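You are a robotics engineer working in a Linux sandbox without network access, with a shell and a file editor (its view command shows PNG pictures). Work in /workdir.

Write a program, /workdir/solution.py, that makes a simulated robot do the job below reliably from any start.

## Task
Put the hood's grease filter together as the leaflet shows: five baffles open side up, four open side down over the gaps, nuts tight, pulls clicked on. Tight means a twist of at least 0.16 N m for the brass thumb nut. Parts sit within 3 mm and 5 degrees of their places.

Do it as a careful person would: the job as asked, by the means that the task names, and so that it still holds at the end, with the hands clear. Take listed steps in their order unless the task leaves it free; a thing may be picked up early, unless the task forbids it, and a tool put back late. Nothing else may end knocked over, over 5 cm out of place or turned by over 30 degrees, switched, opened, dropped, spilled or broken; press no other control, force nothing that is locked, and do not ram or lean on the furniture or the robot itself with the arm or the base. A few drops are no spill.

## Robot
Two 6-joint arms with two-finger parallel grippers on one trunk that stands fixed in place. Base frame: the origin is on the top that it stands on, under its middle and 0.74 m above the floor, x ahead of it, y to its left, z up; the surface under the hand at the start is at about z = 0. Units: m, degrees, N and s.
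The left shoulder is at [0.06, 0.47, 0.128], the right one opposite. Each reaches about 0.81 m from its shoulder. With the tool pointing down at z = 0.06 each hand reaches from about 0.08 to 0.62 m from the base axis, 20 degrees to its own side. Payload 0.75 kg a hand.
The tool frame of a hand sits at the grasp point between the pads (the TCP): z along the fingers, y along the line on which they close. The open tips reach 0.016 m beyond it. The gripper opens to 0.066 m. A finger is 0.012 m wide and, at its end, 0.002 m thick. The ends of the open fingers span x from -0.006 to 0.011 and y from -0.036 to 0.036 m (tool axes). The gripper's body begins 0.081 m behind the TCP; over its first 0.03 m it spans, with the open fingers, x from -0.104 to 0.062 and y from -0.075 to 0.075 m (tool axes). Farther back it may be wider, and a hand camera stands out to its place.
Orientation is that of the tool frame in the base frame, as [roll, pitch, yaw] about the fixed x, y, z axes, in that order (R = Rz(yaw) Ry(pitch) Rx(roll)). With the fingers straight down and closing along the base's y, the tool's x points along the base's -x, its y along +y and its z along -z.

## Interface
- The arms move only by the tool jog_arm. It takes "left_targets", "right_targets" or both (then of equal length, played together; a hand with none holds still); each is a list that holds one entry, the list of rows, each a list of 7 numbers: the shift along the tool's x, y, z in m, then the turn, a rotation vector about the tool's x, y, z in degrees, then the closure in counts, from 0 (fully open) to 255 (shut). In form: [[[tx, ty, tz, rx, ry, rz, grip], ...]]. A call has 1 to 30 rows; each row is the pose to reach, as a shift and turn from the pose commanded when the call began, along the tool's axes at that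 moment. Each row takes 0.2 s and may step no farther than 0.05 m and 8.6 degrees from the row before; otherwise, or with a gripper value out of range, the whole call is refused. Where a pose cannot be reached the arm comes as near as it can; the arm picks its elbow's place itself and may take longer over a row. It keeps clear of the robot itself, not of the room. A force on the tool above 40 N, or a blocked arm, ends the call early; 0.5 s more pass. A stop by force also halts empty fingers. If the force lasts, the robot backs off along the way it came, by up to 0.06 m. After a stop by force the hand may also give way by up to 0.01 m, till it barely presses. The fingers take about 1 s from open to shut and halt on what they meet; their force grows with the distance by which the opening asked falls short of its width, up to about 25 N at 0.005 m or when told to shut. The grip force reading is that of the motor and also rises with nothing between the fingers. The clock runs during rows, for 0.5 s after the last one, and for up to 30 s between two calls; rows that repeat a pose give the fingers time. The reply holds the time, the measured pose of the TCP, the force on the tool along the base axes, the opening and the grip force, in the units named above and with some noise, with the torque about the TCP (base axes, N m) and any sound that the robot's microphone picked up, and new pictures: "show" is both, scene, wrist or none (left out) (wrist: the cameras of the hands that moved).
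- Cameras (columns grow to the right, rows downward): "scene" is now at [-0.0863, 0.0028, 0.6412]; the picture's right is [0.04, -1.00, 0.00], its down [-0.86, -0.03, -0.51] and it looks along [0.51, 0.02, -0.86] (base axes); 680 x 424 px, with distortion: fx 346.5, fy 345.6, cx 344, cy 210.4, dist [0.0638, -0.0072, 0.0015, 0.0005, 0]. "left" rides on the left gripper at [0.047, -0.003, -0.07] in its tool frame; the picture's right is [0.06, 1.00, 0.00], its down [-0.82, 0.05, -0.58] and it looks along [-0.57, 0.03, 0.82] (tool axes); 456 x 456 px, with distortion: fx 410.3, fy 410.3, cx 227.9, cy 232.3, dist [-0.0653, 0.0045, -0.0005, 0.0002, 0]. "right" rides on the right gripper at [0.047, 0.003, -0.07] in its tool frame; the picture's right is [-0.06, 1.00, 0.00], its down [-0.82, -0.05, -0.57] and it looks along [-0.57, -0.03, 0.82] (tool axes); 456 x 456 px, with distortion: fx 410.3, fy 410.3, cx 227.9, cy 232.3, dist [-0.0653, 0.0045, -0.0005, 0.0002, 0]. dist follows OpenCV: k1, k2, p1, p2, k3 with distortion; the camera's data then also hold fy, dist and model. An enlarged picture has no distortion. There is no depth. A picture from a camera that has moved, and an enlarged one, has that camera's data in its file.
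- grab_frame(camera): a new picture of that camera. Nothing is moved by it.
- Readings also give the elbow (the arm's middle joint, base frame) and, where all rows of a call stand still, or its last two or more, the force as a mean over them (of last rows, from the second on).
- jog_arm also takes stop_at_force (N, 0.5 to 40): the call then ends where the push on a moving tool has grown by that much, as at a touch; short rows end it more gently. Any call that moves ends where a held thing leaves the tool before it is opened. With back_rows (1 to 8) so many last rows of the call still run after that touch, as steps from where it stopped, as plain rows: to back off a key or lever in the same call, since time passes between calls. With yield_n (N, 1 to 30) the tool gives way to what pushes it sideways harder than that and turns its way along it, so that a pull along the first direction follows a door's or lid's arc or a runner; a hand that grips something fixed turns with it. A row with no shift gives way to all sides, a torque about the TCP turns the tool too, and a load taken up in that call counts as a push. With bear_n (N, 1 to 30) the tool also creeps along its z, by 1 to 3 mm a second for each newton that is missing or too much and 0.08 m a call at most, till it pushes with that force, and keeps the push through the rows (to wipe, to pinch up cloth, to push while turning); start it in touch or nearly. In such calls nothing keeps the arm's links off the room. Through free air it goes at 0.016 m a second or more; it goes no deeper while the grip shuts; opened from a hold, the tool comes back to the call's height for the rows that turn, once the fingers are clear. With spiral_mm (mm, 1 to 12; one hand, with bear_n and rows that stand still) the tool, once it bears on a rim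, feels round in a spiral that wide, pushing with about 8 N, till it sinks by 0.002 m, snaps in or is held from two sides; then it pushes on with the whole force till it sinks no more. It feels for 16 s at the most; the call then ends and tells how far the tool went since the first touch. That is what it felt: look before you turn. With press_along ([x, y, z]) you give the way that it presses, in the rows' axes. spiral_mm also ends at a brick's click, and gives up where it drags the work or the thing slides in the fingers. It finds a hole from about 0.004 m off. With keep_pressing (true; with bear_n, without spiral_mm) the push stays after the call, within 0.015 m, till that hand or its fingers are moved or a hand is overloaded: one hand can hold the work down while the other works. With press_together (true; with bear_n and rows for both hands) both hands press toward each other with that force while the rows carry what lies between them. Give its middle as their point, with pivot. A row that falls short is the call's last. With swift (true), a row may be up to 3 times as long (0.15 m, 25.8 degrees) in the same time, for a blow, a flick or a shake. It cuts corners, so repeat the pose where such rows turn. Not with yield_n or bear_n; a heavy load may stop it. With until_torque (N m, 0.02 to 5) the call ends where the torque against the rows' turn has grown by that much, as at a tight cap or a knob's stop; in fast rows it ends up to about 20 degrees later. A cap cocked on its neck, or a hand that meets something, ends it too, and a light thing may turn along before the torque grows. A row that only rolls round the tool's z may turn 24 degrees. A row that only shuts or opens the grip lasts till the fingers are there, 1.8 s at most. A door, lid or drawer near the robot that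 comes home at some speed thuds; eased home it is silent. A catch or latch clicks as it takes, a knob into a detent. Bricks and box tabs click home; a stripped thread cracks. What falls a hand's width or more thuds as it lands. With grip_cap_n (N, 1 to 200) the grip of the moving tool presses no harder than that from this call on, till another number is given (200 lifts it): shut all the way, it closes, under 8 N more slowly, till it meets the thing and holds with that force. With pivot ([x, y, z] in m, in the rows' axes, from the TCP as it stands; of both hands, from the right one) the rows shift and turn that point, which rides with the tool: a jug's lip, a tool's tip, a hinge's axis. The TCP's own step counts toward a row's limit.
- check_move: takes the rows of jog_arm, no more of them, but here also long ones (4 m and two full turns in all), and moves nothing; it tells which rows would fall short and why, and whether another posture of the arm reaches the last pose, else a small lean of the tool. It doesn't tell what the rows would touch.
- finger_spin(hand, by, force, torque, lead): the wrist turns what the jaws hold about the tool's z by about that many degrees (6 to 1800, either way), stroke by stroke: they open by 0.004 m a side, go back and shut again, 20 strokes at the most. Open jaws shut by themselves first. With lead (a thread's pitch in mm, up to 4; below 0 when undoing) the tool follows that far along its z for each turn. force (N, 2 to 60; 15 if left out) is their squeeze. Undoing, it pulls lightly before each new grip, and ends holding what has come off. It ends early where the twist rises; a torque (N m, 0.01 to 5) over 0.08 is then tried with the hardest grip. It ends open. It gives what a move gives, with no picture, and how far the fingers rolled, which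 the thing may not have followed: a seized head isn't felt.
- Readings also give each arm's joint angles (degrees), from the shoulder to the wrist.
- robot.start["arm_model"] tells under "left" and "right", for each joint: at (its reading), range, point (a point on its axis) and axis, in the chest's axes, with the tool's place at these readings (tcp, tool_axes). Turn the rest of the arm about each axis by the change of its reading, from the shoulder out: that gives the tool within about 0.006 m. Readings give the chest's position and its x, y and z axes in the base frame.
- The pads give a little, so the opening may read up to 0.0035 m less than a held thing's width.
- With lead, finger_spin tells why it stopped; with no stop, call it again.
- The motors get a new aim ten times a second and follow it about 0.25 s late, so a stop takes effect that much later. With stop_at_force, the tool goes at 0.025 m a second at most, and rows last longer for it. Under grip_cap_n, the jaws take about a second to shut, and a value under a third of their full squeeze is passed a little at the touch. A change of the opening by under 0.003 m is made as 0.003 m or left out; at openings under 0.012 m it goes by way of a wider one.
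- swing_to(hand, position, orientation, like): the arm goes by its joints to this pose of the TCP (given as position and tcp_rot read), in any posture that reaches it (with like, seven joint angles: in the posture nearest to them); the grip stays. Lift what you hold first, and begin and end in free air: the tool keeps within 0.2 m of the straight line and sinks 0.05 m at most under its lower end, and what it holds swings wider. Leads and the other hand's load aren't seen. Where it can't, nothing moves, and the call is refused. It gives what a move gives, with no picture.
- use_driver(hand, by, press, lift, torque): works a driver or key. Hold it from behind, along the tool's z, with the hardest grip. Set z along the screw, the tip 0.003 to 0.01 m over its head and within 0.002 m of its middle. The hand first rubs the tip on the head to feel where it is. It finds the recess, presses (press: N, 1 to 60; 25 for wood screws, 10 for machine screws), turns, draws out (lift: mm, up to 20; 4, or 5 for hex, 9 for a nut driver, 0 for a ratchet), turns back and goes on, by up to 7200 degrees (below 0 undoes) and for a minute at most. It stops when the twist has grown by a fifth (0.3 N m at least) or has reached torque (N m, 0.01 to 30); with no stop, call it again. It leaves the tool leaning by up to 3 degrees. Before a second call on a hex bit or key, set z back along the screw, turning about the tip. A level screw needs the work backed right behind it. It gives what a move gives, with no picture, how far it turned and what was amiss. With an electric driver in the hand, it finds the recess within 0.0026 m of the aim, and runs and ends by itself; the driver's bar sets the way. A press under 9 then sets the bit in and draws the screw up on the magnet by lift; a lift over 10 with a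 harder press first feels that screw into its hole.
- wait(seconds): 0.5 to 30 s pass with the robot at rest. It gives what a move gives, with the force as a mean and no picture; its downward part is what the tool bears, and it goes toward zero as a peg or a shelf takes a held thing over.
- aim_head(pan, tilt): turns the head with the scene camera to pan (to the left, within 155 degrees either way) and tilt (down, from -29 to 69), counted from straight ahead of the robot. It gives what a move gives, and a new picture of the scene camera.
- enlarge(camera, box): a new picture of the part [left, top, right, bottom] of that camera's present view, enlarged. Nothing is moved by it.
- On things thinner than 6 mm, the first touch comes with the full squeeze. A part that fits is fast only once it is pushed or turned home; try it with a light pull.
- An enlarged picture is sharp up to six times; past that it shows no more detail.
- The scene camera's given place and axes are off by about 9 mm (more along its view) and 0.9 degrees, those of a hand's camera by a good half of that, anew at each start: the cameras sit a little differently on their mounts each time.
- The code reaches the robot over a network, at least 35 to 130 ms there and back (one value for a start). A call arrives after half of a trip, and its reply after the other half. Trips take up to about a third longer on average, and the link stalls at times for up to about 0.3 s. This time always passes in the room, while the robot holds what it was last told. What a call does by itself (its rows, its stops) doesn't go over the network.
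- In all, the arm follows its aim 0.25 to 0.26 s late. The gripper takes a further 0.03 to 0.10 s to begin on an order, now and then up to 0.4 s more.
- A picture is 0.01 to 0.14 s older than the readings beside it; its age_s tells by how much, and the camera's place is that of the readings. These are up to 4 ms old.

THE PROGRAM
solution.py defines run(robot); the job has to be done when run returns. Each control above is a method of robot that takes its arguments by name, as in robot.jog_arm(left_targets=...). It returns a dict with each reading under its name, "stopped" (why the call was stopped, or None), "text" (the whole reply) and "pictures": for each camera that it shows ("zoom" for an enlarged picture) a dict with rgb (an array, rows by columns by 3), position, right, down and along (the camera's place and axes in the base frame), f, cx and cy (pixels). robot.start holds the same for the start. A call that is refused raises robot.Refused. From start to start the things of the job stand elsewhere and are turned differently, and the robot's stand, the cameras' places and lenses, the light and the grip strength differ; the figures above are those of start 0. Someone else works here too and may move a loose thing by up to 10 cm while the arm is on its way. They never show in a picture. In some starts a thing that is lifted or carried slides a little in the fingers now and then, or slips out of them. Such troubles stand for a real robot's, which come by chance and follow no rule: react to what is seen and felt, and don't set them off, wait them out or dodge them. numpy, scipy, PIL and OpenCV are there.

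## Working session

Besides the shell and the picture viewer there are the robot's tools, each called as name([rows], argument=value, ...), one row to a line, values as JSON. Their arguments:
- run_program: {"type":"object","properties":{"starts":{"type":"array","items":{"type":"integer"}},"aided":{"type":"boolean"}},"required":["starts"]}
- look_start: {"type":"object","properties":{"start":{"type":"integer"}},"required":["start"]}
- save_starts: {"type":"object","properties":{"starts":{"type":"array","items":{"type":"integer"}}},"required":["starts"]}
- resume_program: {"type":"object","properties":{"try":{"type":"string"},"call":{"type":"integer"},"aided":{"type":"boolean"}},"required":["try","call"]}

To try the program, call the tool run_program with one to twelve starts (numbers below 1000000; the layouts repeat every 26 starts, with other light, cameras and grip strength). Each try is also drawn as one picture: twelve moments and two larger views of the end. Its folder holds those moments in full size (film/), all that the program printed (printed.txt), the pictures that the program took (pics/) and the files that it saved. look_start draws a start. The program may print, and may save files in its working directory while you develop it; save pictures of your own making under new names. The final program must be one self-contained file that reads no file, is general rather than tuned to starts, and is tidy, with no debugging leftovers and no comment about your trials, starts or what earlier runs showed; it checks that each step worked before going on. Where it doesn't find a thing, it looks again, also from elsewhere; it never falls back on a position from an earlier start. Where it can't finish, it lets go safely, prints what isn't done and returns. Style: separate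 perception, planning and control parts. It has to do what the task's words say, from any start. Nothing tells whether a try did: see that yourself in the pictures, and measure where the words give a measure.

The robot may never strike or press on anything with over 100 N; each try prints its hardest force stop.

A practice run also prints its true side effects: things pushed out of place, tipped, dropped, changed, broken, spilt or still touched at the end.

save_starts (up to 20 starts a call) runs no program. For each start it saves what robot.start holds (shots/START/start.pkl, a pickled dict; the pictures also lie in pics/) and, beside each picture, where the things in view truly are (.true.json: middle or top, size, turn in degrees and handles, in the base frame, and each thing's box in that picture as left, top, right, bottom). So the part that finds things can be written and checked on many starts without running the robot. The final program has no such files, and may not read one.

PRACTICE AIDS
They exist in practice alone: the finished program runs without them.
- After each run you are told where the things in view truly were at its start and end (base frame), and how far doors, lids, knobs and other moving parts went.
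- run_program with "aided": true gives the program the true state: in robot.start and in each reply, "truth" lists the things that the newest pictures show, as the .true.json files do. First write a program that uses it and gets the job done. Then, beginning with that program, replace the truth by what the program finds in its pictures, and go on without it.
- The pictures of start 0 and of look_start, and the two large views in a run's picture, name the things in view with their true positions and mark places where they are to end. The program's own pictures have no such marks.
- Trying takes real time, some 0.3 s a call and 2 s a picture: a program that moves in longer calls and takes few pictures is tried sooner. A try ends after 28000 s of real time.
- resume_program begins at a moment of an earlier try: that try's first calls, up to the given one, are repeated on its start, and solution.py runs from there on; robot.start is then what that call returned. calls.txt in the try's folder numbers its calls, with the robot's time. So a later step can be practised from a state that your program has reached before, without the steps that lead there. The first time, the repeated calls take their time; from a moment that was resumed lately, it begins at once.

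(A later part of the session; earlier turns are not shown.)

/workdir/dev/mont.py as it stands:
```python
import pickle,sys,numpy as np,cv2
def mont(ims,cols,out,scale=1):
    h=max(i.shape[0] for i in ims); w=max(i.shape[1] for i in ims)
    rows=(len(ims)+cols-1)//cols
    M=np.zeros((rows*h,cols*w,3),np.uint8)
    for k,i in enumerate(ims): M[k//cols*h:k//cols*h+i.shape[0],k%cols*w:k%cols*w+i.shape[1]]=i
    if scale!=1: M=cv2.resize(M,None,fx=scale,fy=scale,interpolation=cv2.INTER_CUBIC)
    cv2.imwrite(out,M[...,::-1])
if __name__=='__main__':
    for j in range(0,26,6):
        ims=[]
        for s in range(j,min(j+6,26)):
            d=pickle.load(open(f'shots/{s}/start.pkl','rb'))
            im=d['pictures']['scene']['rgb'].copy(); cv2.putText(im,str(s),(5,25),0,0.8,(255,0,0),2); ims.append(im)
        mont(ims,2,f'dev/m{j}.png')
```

View /workdir/dev/a.png

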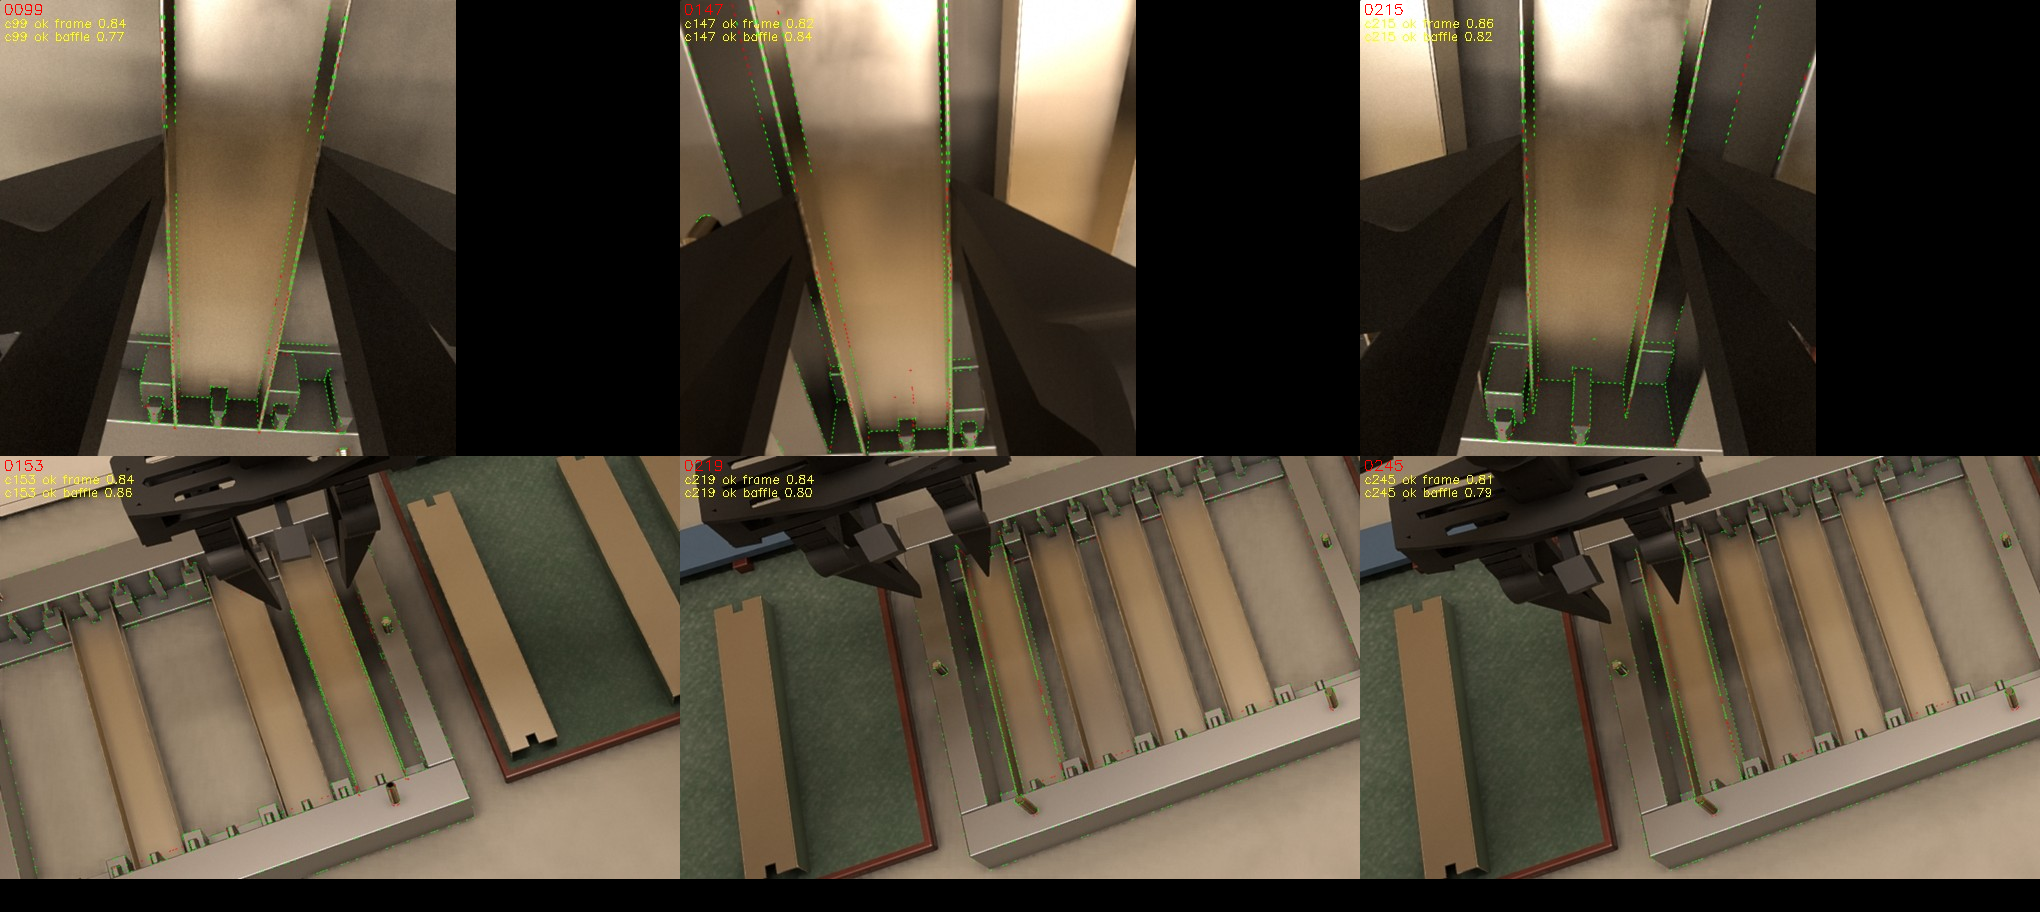

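```bash
cd /workdir/dev; cat > pm.py <<'E'
import sys,glob,re
def pics(run):
    """map call number -> picture file"""
    calls=[l.split() for l in open('/workdir/runs/%s/calls.txt'%run)]
    files=sorted(glob.glob('/workdir/runs/%s/pics/*.png'%run),key=lambda f:int(f.split('/')[-1].split('_')[0]))
    return calls,files
if __name__=='__main__':
    c,f=pics(sys.argv[1]); print(len(c),len(f)); print(c[:12]); print([x.split('/')[-1] for x in f[:14]])
E
python pm.py 024_start0; cat ../runs/024_start0/pics/173_right.json | head -c 700; echo; grep -E "grab|enlarge|aim_head" ../runs/024_start0/calls.txt | awk '{printf "%s:%s ",$1,substr($4,1,1)}' | cut -c1-900; ls ../runs/024_start0/pics | grep png | tr '\n' ' ' | cut -c1-1500
```

```text
246 131
[['1', '0.8', 's', 'swing_to'], ['2', '5.7', 's', 'jog_arm'], ['3', '6.5', 's', 'swing_to'], ['4', '10.5', 's', 'jog_arm'], ['5', '10.5', 's', 'enlarge'], ['6', '11.8', 's', 'enlarge'], ['7', '13.2', 's', 'aim_head'], ['8', '13.3', 's', 'enlarge'], ['9', '18.0', 's', 'jog_arm'], ['10', '18.1', 's', 'grab_frame'], ['11', '20.7', 's', 'jog_arm'], ['12', '20.7', 's', 'grab_frame']]
['000_scene.png', '000_left.png', '000_right.png', '006_zoom.png', '007_zoom.png', '009_scene.png', '010_zoom.png', '012_left.png', '015_left.png', '017_left.png', '020_left.png', '022_left.png', '028_right.png', '030_right.png']
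{"position": [0.2892, -0.0183, 0.1651], "right": [-0.0366, 0.9957, -0.0857], "down": [0.7722, 0.0826, 0.63], "along": [0.6343, -0.0431, -0.7719], "f": 410.3, "cx": 227.9, "cy": 232.3, "fy": 410.3, "dist": [-0.0653, 0.0045, -0.0005, 0.0002, 0], "model": "radial", "age_s": 0.102}
5:e 6:e 7:a 8:e 10:g 12:g 14:g 16:g 18:g 22:g 24:g 26:g 28:g 30:g 33:a 34:e 35:e 36:a 37:e 38:e 39:a 40:e 41:e 42:e 43:a 44:e 45:a 46:e 47:a 48:e 49:e 50:a 51:e 52:a 53:e 54:e 55:e 56:e 57:e 58:e 59:a 60:e 61:e 62:e 63:a 64:e 65:e 66:e 67:a 68:e 69:e 70:e 73:g 81:e 82:g 84:g 86:g 90:g 92:g 94:g 95:e 97:g 99:g 101:g 103:g 106:g 107:e 109:g 111:g 115:g 117:g 119:g 120:e 122:g 124:g 126:g 129:g 130:e 134:g 136:g 140:g 142:g 144:g 145:e 147:g 149:g 152:g 153:e 159:g 161:g 165:g 167:g 169:g 170:e 172:g 174:g 176:g 178:g 181:g 182:e 185:g 187:g 191:g 193:g 194:e 196:g 198:g 204:g 206:g 208:g 209:e 211:g 213:g 215:g 218:g 219:e 222:g 224:g 228:g 230:g 232:g 233:e 235:g 237:g 239:g 241:g 244:g 245:e 
000_left.png 000_right.png 000_scene.png 006_zoom.png 007_zoom.png 009_scene.png 010_zoom.png 012_left.png 015_left.png 017_left.png 020_left.png 022_left.png 028_right.png 030_right.png 033_right.png 035_right.png 038_right.png 042_scene.png 043_zoom.png 044_zoom.png 045_scene.png 046_zoom.png 047_zoom.png 048_scene.png 049_zoom.png 050_zoom.png 051_zoom.png 052_scene.png 053_zoom.png 054_scene.png 055_zoom.png 056_scene.png 057_zoom.png 058_zoom.png 060_scene.png 061_zoom.png 062_scene.png 063_zoom.png 064_zoom.png 065_zoom.png 066_zoom.png 067_zoom.png 068_zoom.png 069_scene.png 070_zoom.png 071_zoom.png 072_zoom.png 073_scene.png 074_zoom.png 075_zoom.png 076_zoom.png 077_scene.png 078_zoom.png 079_zoom.png 080_zoom.png 084_left.png 093_zoom.png 094_left.png 097_left.png 099_left.png 103_left.png 106_left.png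 108_left.png 109_zoom.png 111_left.png 113_left.png 116_left.png 118_left.png 121_left.png 122_zoom.png 125_left.png 127_left.png 131_left.png 134_left.png 136_left.png 137_zoom.png 139_left.png 141_left.png 144_left.png 147_left.png 148_zoom.png 153_right.png 155_right.png 160_right.png 162_right.png 164_right.png 165_zoom.png 167_right.png 169_right.png 173_right.png 174_zoom.png 181_left.png 183_left.png 187_left.png 189_left.png 191_left.png 192_zoom.png 195_left.png 197_left.png 199_left.png 201_left.png 204_left.png 205_zoom.png 209_right.png 211_right.png 215_right.png 218_right.png 219_zoom.png 221_left.png 223_left.png 230_left.png 232_left.png 234_left.png 
```

```bash
cd /workdir/dev; ls ../shots/1/pics | head; python -c "
import json,glob
d=json.load(open(glob.glob('../shots/1/pics/*scene.true.json')[0]))
print(json.dumps(d)[:1500])"; cat > pm.py <<'E'
import sys,glob,re,cv2
from mont import mont
def pics(run):
    """map call number -> picture file"""
    calls=[l.split() for l in open('/workdir/runs/%s/calls.txt'%run)]
    files=sorted(glob.glob('/workdir/runs/%s/pics/*.png'%run),key=lambda f:int(f.split('/')[-1].split('_')[0]))
    files=[f for f in files if not f.split('/')[-1].startswith('000_')]
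    ns=[int(c[0]) for c in calls if c[3] in('enlarge','grab_frame','aim_head')]
    return dict(zip(ns[::-1],files[::-1]))
if __name__=='__main__':
    # pm.py run cols scale calls...
    m=pics(sys.argv[1]); ims=[]
    for n in sys.argv[4:]:
        im=cv2.imread(m[int(n)])[...,::-1].copy(); cv2.putText(im,n,(3,14),0,0.5,(255,0,0),1); ims.append(im)
    mont(ims,int(sys.argv[2]),'a.png',float(sys.argv[3]))
E
python pm.py 024_start0 4 1 119 122 124 126 97 99 101 103
```

```text
000_left.json
000_left.png
000_left.true.json
000_right.json
000_right.png
000_right.true.json
000_scene.json
000_scene.png
000_scene.true.json
{"time_s": 0.0, "things": [{"name": "filter frame", "centre": [0.37, -0.13, 0.025], "size": [0.288, 0.272, 0.049], "yaw": -90.0, "tilt": 0, "foot_top_z": [0.0, 0.049], "box": [280, 206, 394, 303]}, {"name": "filter baffle", "centre": [0.33, 0.311, 0.016], "size": [0.032, 0.21, 0.014], "yaw": 90.0, "tilt": 180, "foot_top_z": [0.009, 0.023], "box": [158, 266, 187, 349]}, {"name": "filter baffle", "centre": [0.33, 0.253, 0.016], "size": [0.032, 0.21, 0.014], "yaw": 90.0, "tilt": 180, "foot_top_z": [0.009, 0.023], "box": [186, 260, 210, 340]}, {"name": "filter baffle", "centre": [0.33, 0.195, 0.016], "size": [0.032, 0.21, 0.014], "yaw": -90.0, "tilt": 0, "foot_top_z": [0.009, 0.023], "box": [214, 255, 231, 331]}, {"name": "filter baffle", "centre": [0.33, 0.137, 0.016], "size": [0.032, 0.21, 0.014], "yaw": 90.0, "tilt": 180, "foot_top_z": [0.009, 0.023], "box": [237, 250, 255, 323]}, {"name": "filter baffle", "centre": [0.33, 0.079, 0.016], "size": [0.032, 0.21, 0.014], "yaw": -90.0, "tilt": 0, "foot_top_z": [0.009, 0.023], "box": [257, 245, 278, 315]}, {"name": "filter baffle", "centre": [0.33, -0.329, 0.016], "size": [0.032, 0.21, 0.014], "yaw": 90.0, "tilt":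 180, "foot_top_z": [0.009, 0.023], "box": [378, 215, 417, 271]}, {"name": "filter baffle", "centre": [0.33, -0.385, 0.016], "size": [0.032, 0.21, 0.014], "yaw": -90.0, "tilt": 0, "foot_top_z": [0.009, 0.023], "box": [392, 213, 434, 266]}, {"name": "filter baffle", "centre": [0.33, -0.441, 0.016], "size": [0.032, 0.21, 0.01
```

View /workdir/dev/a.png

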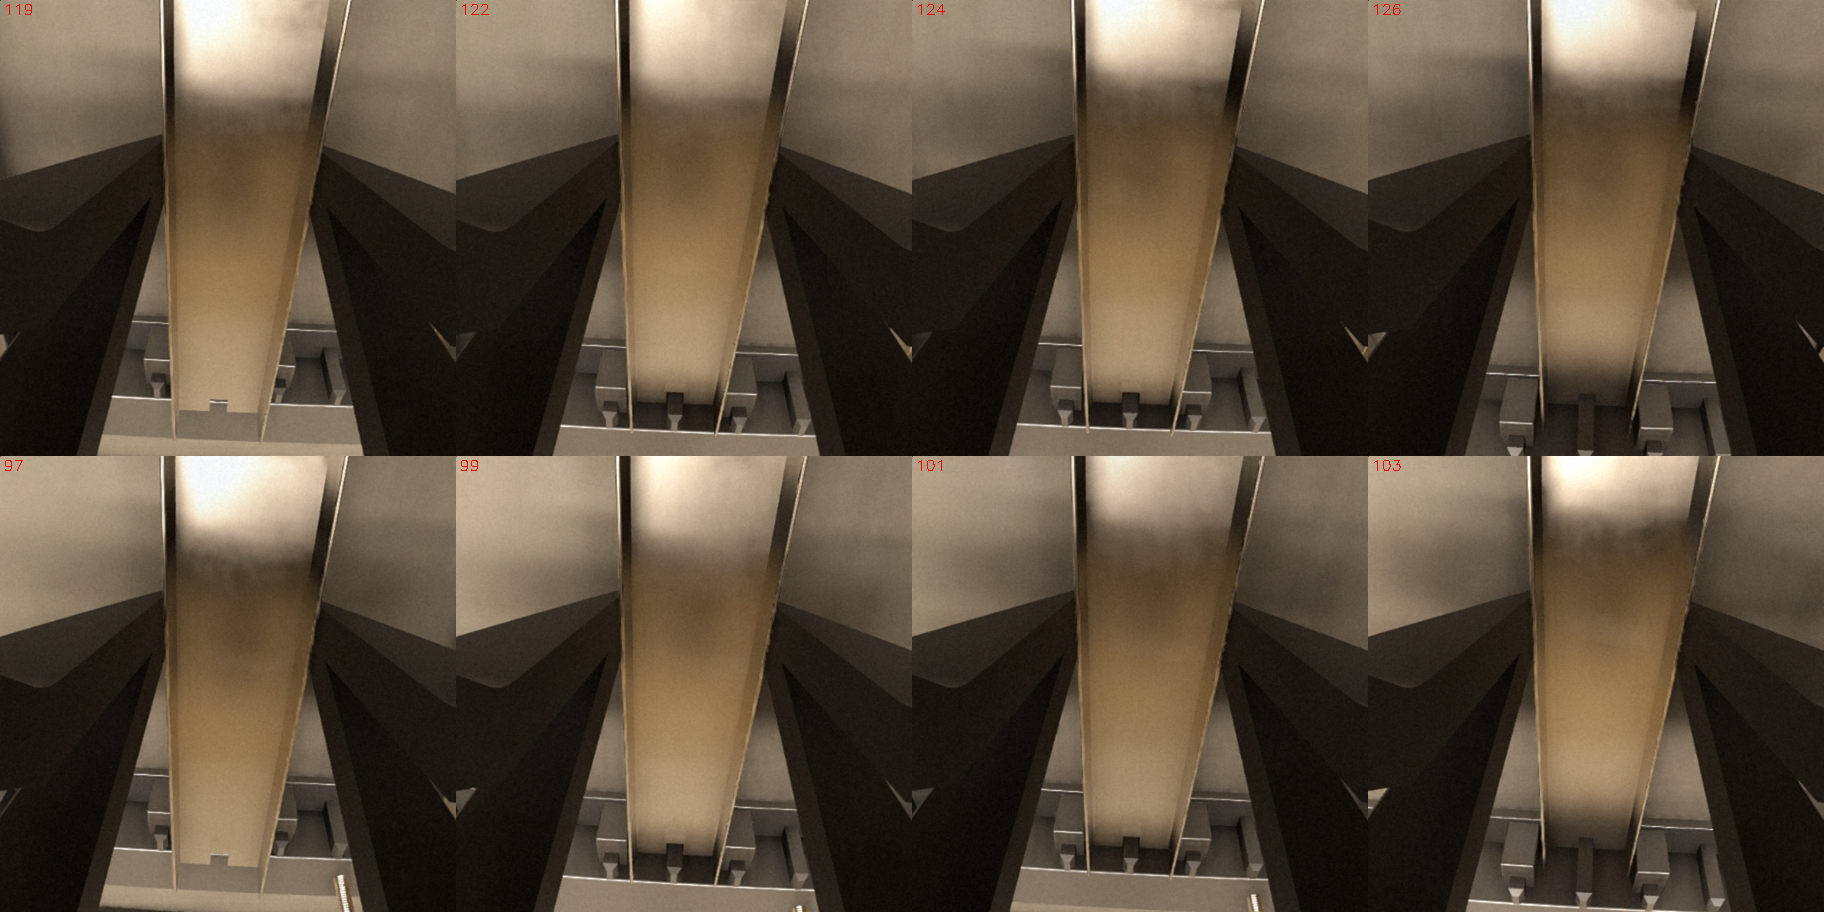

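```bash
cd /workdir; awk '/PICK thumb/{p=1} p' runs/024_start27/log.txt | cut -c1-150 | head -150
```

```text
[417 561s] PICK thumb nut [-121. -100.] right (131 -308 6.3 yaw 60.0 tilt 0.6) grip [ 4.   0.  13.5  0.  -0.   0. ] 0.8s
[420 571s]   try thumb nut (131 -308 6.3 yaw 60.0 tilt 0.6)
[420 571s]     ok w nut 0.74 ext 90 u 1.4 [ 0.4  0.5 -1.1  0.2  0.5 -0. ] of 0.74 0.36 (#0)
[421 573s]   slid r 47 [-0.3 -0.5 -0.5  0.  -0.1 -0.2] [0. 0. 2.]
[422 573s]     ok w nut 0.90 ext 96 u 1.1 [ 0.4 -0.3 -0.3 -0.5  0.3  0. ] of 0.90 0.89 (#0)
[422 573s]   dq r [-0.15 -0.05  0.26  0.   -0.29  0.01] bias [-0.06  0.12 -0.4  -0.06  0.26 -0.17]
[423 575s]   slid r 20 [-0.3 -0.6  0.3  0.2  0.  -0.3] [ 1. -0.  3.]
[424 576s]   open r 0 -> 24.8 [0. 0. 6.] [-0.3 -0.6  0.1  0.2  0.   0. ]
[425 578s]   slid r 105 [-0.2 -0.4  0.4 -0.1  0.2 -0.1] [ 1.  0. -3.]
[426 578s]     ok w frame 0.67 ext 32 u 0.6 [ 0.6  0.   0.4  0.  -0.1 -0. ] of 0.67 0.66 (#0)
[426 578s]     ok w bar 0.95 ext 31 u 0.4 [-0.1 -0.1  0.1  0.1 -0.   0. ] of 0.95 (#0)
[426 578s]     NO w bar 0.00 ext 0 u 0.0 [0. 0. 0. 0. 0. 0.] of 0.00 (#0)
[426 578s]     ok w nut 0.89 ext 82 u 1.0 [ 0.9 -0.1  0.3  0.   0.3  0.1] of 0.89 0.89 (#0)
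[426 578s] CK real 1266 open [4, 2]
[426 578s] MOVE seat right (206 -232 47.4 yaw 59.5 tilt 0.2) held [ 2.4  0.1 13.5 -0.  -0.4 -0.1] 0.4s
[428 580s]     ok w frame 0.64 ext 50 u 0.9 [ 2.5 -0.1 -0.4 -0.1  0.1 -0.5] of 0.58 0.64 (#1)
[428 580s]     NO w bar 0.13 ext 32 u 0.9 [-0.1  0.   0.  -0.  -0.  -0.1] of 0.13 (#0)
[428 580s]     NO w bar 0.00 ext 0 u 0.0 [0. 0. 0. 0. 0. 0.] of 0.00 (#0)
[428 580s]     ok w nut 0.88 ext 82 u 0.2 [ 0.  -0.  -0.  -0.   0.   0.1] of 0.88 0.87 (#0)
[429 582s]   slid r 75 [-0.7 -0.1  0.7  0.1 -0.1 -0.1] [-0.  0.  2.]
[431 582s]     ok w frame 0.73 ext 19 u 0.5 [-0.2 -0.6 -0.  -0.   0.   0.6] of 0.61 0.73 (#1)
[431 582s]     NO w bar 0.22 ext 30 u 0.9 [-0.3  0.4 -0.1 -0.  -0.  -0.2] of 0.22 (#0)
[431 582s]     NO w bar 0.00 ext 0 u 0.0 [0. 0. 0. 0. 0. 0.] of 0.00 (#0)
[431 582s]     ok w nut 0.86 ext 82 u 0.5 [ 0.  -0.   0.  -0.1 -0.1  0.1] of 0.86 0.87 (#0)
[431 582s]     ok H frame 0.83 ext 15 u 2.4 [ 9.1 -8.1  0.  -0.  -0.   0.3] of 0.20 0.83 (#1)
[431 582s]     NO H bar 0.04 ext 32 u 0.1 [-0.  0.  0.  0.  0. -0.] of 0.04 (#0)
[431 582s]     NO H bar 0.00 ext 0 u 0.0 [0. 0. 0. 0. 0. 0.] of 0.00 (#0)
[431 582s]     NO H nut 0.00 ext 0 u 0.0 [0. 0. 0. 0. 0. 0.] of 0.00 0.00 (#0)
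[431 582s]   dq r [ 0.04 -0.3   0.17 -0.04  0.02  0.09] bias [-0.14  0.09 -0.24 -0.06  0.08 -0.17]
[431 582s]   misfit 14.7 0.8 [-10.8   9.9   0.8   0.1  -0.3  -0.9]
[432 584s]   slid r 73 [-1.3  0.1 -1.2 -0.   0.3 -0.1] [2. 3. 1.]
[433 584s]     ok w frame 0.63 ext 30 u 2.8 [-10.1   6.6  -0.3   0.    0.   -1.8] of 0.07 0.63 (#1)
[433 584s]     NO w bar 0.46 ext 28 u 2.5 [ 0.6  0.1 -0.1 -0.   0.1  0.2] of 0.46 (#0)
[433 584s]     NO w bar 0.00 ext 0 u 0.0 [0. 0. 0. 0. 0. 0.] of 0.00 (#0)
[433 584s]     ok w nut 0.90 ext 82 u 0.4 [-0.  -0.   0.  -0.  -0.1  0.1] of 0.90 0.92 (#0)
[433 584s]   dq r [-0.07  0.1   0.12  0.33 -0.   -0.1 ] bias [-0.12 -0.09 -0.14 -0.08  0.1  -0.11]
[433 584s]   misfit 16.1 -0.9 [ 12.  -10.8  -0.9   0.    0.3   1.8]
[434 586s]   slid r 75 [ 0.5  0.7  0.7  0.2 -0.1  0.4] [-2. -2. -1.]
[435 586s]     ok w frame 0.76 ext 19 u 0.9 [ 1.9  0.3 -0.  -0.   0.   1. ] of 0.41 0.76 (#1)
[435 586s]     NO w bar 0.22 ext 31 u 0.8 [-0.2  0.2 -0.2 -0.  -0.  -0.1] of 0.22 (#0)
[435 586s]     NO w bar 0.00 ext 0 u 0.0 [0. 0. 0. 0. 0. 0.] of 0.00 (#0)
[435 586s]     ok w nut 0.89 ext 82 u 0.3 [-0.  -0.   0.  -0.1 -0.   0.1] of 0.89 0.86 (#0)
[435 586s]   dq r [-0.08  0.02 -0.11 -0.04  0.06 -0.14] bias [-0.16 -0.03 -0.07  0.12  0.09 -0.17]
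[435 586s]   misfit 3.6 0.4 [-3.   2.   0.4 -0.  -0.1 -0.9]
[436 588s]   slid r 75 [-0.2  1.5  0.4  0.  -0.1 -0.4] [0. 1. 0.]
[437 588s]     ok w frame 0.73 ext 19 u 1.1 [-0.6  0.3 -0.1 -0.   0.   0.1] of 0.73 0.75 (#0)
[437 588s]     NO w bar 0.29 ext 30 u 0.9 [-0.2  0.1 -0.1  0.  -0.  -0.2] of 0.29 (#0)
[437 588s]     NO w bar 0.00 ext 0 u 0.0 [0. 0. 0. 0. 0. 0.] of 0.00 (#0)
[437 588s]     ok w nut 0.84 ext 82 u 0.3 [-0.  -0.   0.  -0.  -0.   0.1] of 0.84 0.86 (#0)
[437 588s]   dq r [ 0.12 -0.04 -0.05 -0.12 -0.06  0.59] bias [-0.22 -0.02 -0.13  0.1   0.13 -0.26]
[437 588s]   misfit 0.8 0.4 [ 0.4  0.6  0.4  0.1 -0.2 -0.5]
[438 590s]   slid r 60 [-0.2  2.6  0.9  0.5 -0.   0.4] [1. 4. 3.]
[439 590s]     ok w frame 0.86 ext 16 u 0.7 [ 0.1  0.3  0.   0.  -0.   0. ] of 0.86 0.74 (#0)
[439 590s]     NO w bar 0.25 ext 27 u 0.3 [-0.1  0.  -0.1 -0.  -0.  -0. ] of 0.25 (#0)
[439 590s]     NO w bar 0.00 ext 0 u 0.0 [0. 0. 0. 0. 0. 0.] of 0.00 (#0)
[439 590s]     ok w nut 0.93 ext 77 u 2.0 [-0.9 -0.2  2.1  0.9  5.3  0. ] of 0.50 0.93 (#1)
[439 590s]   misfit 0.9 2.7 [-0.3  1.   2.7 -3.6  3.5  0.4]
[439 590s]   misfit 0.9 2.7 [-0.3  1.   2.7 -3.6  3.5  0.4]
[440 592s]   open r 33 -> 32.7 [ 2.  1. -0.] [-0.3  2.6  0.8  0.5  0.1  0.3]
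[441 594s]   slid r 105 [-1.5  0.1 -0.1 -0.1  0.1  0.5] [-0.  1. -3.]
[443 594s]     ok w frame 0.61 ext 37 u 1.9 [-1.2 -0.1 -0.2  0.   0.1 -0. ] of 0.61 0.62 (#0)
[443 594s]     NO w bar 0.53 ext 33 u 3.5 [-0.4 -0.3 -0.1  0.  -0.1 -0.3] of 0.53 (#0)
[443 594s]     NO w bar 0.00 ext 0 u 0.0 [0. 0. 0. 0. 0. 0.] of 0.00 (#0)
[443 594s]     ok w nut 0.87 ext 93 u 0.8 [ 1.2  1.  -2.6  0.5  0.1 -2.4] of 0.80 0.87 (#1)
[443 594s]     ok H frame 0.80 ext 20 u 2.7 [11.6 -7.2  0.  -0.  -0.   0.5] of 0.25 0.80 (#1)
[443 594s]     NO H bar 0.08 ext 39 u 0.1 [ 0. -0. -0. -0. -0.  0.] of 0.08 (#0)
[443 594s]     NO H bar 0.00 ext 0 u 0.0 [0. 0. 0. 0. 0. 0.] of 0.00 (#0)
[443 594s]     NO H nut 0.41 ext 50 u 4.2 [ -2.1   8.5 -13.9 -10.4  -1.8   1.5] of 0.26 0.41 (#1)
[443 594s]   misfit 1.6 -2.6 [-0.3  1.5 -2.6  0.1  0.5 -2.4]
[443 594s] CK real 1312 open [4, 2]
[443 594s] UPRIGHT right [-168.  168.]
[446 600s]     ok w frame 0.80 ext 57 u 3.0 [-11.4   8.2   0.8   0.1  -0.1  -1. ] of 0.17 0.80 (#1)
[446 600s]     ok w bar 0.72 ext 32 u 2.1 [ 0.  -0.6  0.7  0.1  0.1  0.2] of 0.72 (#0)
[446 600s]     NO w bar 0.00 ext 0 u 0.0 [0. 0. 0. 0. 0. 0.] of 0.00 (#0)
[447 602s]   slid r 76 [ 0.2  0.4  0.1 -0.3 -0.1  0.1] [1. 1. 2.]
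[448 602s]     ok w frame 0.76 ext 48 u 0.5 [ 0.   0.   0.1 -0.  -0.   0.1] of 0.76 0.74 (#0)
[448 602s]     ok w bar 0.61 ext 28 u 1.2 [-0.  -0.1  0.2  0.   0.1 -0. ] of 0.61 (#0)
[448 602s]     NO w bar 0.00 ext 0 u 0.0 [0. 0. 0. 0. 0. 0.] of 0.00 (#0)
[448 602s]   dq r [ 0.03  0.33 -0.25 -0.26  0.15  0.01] bias [-0.14 -0.04 -0.16  0.03  0.09  0.09]
[449 602s]     ok w frame 0.78 ext 49 u 0.6 [ 0.1 -0.   0.2  0.  -0.  -0. ] of 0.78 0.78 (#0)
[449 602s]     ok w bar 0.71 ext 28 u 1.2 [-0.  -0.2  0.2  0.   0.1  0. ] of 0.71 (#0)
[449 602s]     NO w bar 0.00 ext 0 u 0.0 [0. 0. 0. 0. 0. 0.] of 0.00 (#0)
[450 604s]   slid r 57 [-1.3  1.3  0.7  0.3  0.2  0.3] [0. 0. 2.]
[451 605s]   open r 0 -> 23.0 [ 1. -0.  8.] [-0.5  0.1 -0.7  0.3  0.1  0.2]
[452 609s]   roll 102 twist 0.07 
[453 610s]   open r 36 -> 36.1 [1. 2. 1.] [-1.2  0.  -1.3  0.2 -0.   0.4]
[455 614s]   open r 0 -> 23.0 [-1.  0.  0.] [-1.1 -0.6 -1.6  0.   0.1  0.1]
[456 619s]   roll 102 twist -0.03 
[457 620s]   open r 36 -> 36.1 [ 1. -0.  0.] [-0.7 -1.  -2.5  0.  -0.   0.2]
[459 624s]   open r 0 -> 23.0 [-2. -2.  1.] [-1.9 -1.4 -2.2 -0.1  0.4  0.1]
[460 628s]   roll 102 twist 0.00 
[461 629s]   open r 36 -> 36.1 [ 1.  1. -0.] [-1.6 -1.5 -3.1 -0.1  0.4  0.1]
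[463 632s]     ok w frame 0.85 ext 47 u 1.4 [ 0.1  0.4  1.   0.  -0.1  0.1] of 0.85 0.84 (#0)
[463 632s]     ok w bar 0.68 ext 23 u 1.2 [ 0.  -0.3  0.2  0.1  0.1  0.1] of 0.68 (#0)
[463 632s]     NO w bar 0.00 ext 0 u 0.0 [0. 0. 0. 0. 0. 0.] of 0.00 (#0)
[464 634s]   slid r 54 [-2.4 -1.5 -1.4 -0.2  0.4  0.1] [ 1.  2. -3.]
[465 635s]   open r 0 -> 23.0 [ 0. -0.  0.] [-2.1 -1.8 -1.2 -0.4  0.2  0.1]
[466 639s]   roll 102 twist 0.08 
[467 640s]   open r 36 -> 36.1 [ 1.  1. -2.] [-1.9 -3.8 -1.8 -0.7  0.2  0.4]
[469 644s]   open r 0 -> 23.0 [ 1.  0. -0.] [-2.2 -3.2 -1.3 -0.5  0.2  0. ]
[470 649s]   roll 102 twist 0.06 
[471 651s]   open r 36 -> 36.1 [-1. -1.  0.] [-2.3 -3.6 -1.8 -0.5  0.3  0.7]
[473 655s]   open r 0 -> 23.0 [ 1. -0.  0.] [-2.1 -3.5 -1.6 -0.5  0.3  0.1]
[474 660s]   roll 102 twist 0.12 
[475 662s]   open r 36 -> 36.1 [ 1. -0.  0.] [-2.3 -2.9 -2.1 -0.2  0.2  0.9]
[477 665s]     ok w frame 0.80 ext 53 u 1.7 [-1.8 -2.1  1.2  0.1 -0.1  0.5] of 0.71 0.80 (#1)
[477 665s]     ok w bar 0.69 ext 24 u 1.0 [ 0.1 -0.3  0.2  0.1  0.1  0.1] of 0.69 (#0)
[477 665s]     NO w bar 0.00 ext 0 u 0.0 [0. 0. 0. 0. 0. 0.] of 0.00 (#0)
[478 666s]   slid r 56 [-0.8 -0.4 -0.4 -0.   0.1  0.3] [ 2.  4. -1.]
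[479 668s]   open r 0 -> 23.0 [3. 4. 1.] [-1.1 -0.4 -0.3  0.3  0.   0.3]
[480 672s]   roll 102 twist 0.02 
[481 673s]   open r 36 -> 36.1 [-1. -2.  0.] [-0.6 -1.1 -0.9  0.1 -0.1  0.6]
[483 677s]   open r 0 -> 23.0 [ 1.  2. -1.] [-0.9 -1.2 -0.1  0.3 -0.1 -0.2]
[484 681s]   roll 102 twist 0.07 
[485 683s]   open r 36 -> 36.1 [-1. -1.  1.] [-0.9 -1.2 -0.5  0.3 -0.3  0.8]
[487 687s]   open r 0 -> 23.0 [2. 2. 0.] [-1.3 -1.3 -0.3  0.2 -0.1 -0. ]
[488 688s] STOPPED jog_arm stopped in row 3 (right hand): the torque grew by the amount asked; the commanded pose is now the measured one
[488 688s] TEXT jog_arm ['stopped in row 3 (right hand): the torque grew by the amount asked; the commanded pose is now the measured one']
[488 688s]   roll -155 twist -0.19 STOP
[492 693s]   tightened 0.35 friction 0.06
[493 695s]   open r 36 -> 36.1 [ 0. -2.  0.] [-2.1 -0.6  0.   0.  -0.1  1.7]
[494 696s]   slid r 108 [-0.5  1.1  3.3  0.6 -0.4  1.8] [ 1.  0. -3.]
[496 696s]     ok w frame 0.79 ext 76 u 1.2 [ 0.5  0.3 -1.1 -0.1  0.1  0.1] of 0.73 0.79 (#1)
[496 696s]     ok w bar 0.95 ext 40 u 2.9 [ 0.1 -0.4  0.5  0.1  0.1  0.1] of 0.95 (#0)
[496 696s]     NO w bar 0.00 ext 0 u 0.0 [0. 0. 0. 0. 0. 0.] of 0.00 (#0)
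[496 696s]     ok w nut 0.90 ext 72 u 0.4 [-0.5 -0.4 -1.3  0.3 -0.7  0.9] of 0.84 0.90 (#1)
[496 696s]     ok H frame 0.69 ext 46 u 0.7 [-1.4 -1.5 -0.   0.  -0.  -0.7] of 0.63 0.69 (#1)
[496 696s]     ok H bar 0.95 ext 50 u 2.5 [ 0.2 -0.7 -0.  -0.  -0.   0.5] of 0.95 (#0)
[496 696s]     NO H bar 0.00 ext 0 u 0.0 [0. 0. 0. 0. 0. 0.] of 0.00 (#0)
[496 696s]     ok H nut 0.88 ext 94 u 1.3 [ 3.1 -1.4 -2.6  0.2  1.5  1.7] of 0.80 0.88 (#1)
[496 696s]   misfit 3.1 -3.8 [ 2.6 -1.8 -3.8  0.4  0.8  2.6]
[496 696s] SETBACK the thumb nut isn't tight on its bar
[497 699s]   slid r 159 [-0.3  1.1  3.1  0.6 -0.4  1.8] [ 1.  1. -3.]
[497 699s] CK real 1623 open [4, 2]
[497 699s] UPRIGHT right [-168.  168.]
[500 702s]     ok w frame 0.76 ext 50 u 2.2 [ 2.   0.1  1.1  0.1 -0.3 -0. ] of 0.76 0.75 (#0)
[500 702s]     ok w bar 0.87 ext 32 u 0.7 [ 0.1 -0.2 -0.1  0.   0.   0.1] of 0.87 (#0)
[500 702s]     NO w bar 0.00 ext 0 u 0.0 [0. 0. 0. 0. 0. 0.] of 0.00 (#0)
[501 703s]   slid r 76 [-0.8 -0.1  0.3  0.2 -0.2  0.3] [-0.  1.  3.]
[502 703s]     ok w frame 0.78 ext 49 u 1.5 [ 0.8 -0.1  0.4  0.  -0.1 -0.1] of 0.78 0.78 (#0)
[502 703s]     ok w bar 0.94 ext 28 u 0.8 [ 0.  -0.1 -0.1  0.1  0.   0. ] of 0.94 (#0)
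[502 703s]     NO w bar 0.00 ext 0 u 0.0 [0. 0. 0. 0. 0. 0.] of 0.00 (#0)
[502 703s]   dq r [ 0.01  0.03 -0.   -0.02 -0.1  -0.24] bias [-0.13  0.15 -0.31 -0.13  0.18  0.1 ]
[503 703s]     ok w frame 0.77 ext 48 u 0.7 [ 0.2 -0.1  0.1  0.  -0.  -0.1] of 0.77 0.76 (#0)
[503 703s]     ok w bar 0.94 ext 28 u 0.8 [ 0.  -0.1 -0.   0.1  0.   0. ] of 0.94 (#0)
[503 703s]     NO w bar 0.00 ext 0 u 0.0 [0. 0. 0. 0. 0. 0.] of 0.00 (#0)
[504 705s]   slid r 56 [-0.9  0.3 -0.3  0.1 -0.1  0.2] [-0.  0.  2.]
[505 706s]   open r 0 -> 24.8 [0. 0. 6.] [-0.7 -0.1 -0.6  0.1 -0.1 -0.1]
[506 707s] STOPPED jog_arm stopped in row 2 (right hand): the torque grew by the amount asked; the commanded pose is now the measured one
[506 707s] TEXT jog_arm ['stopped in row 2 (right hand): the torque grew by the amount asked; the commanded pose is now the measured one']
```

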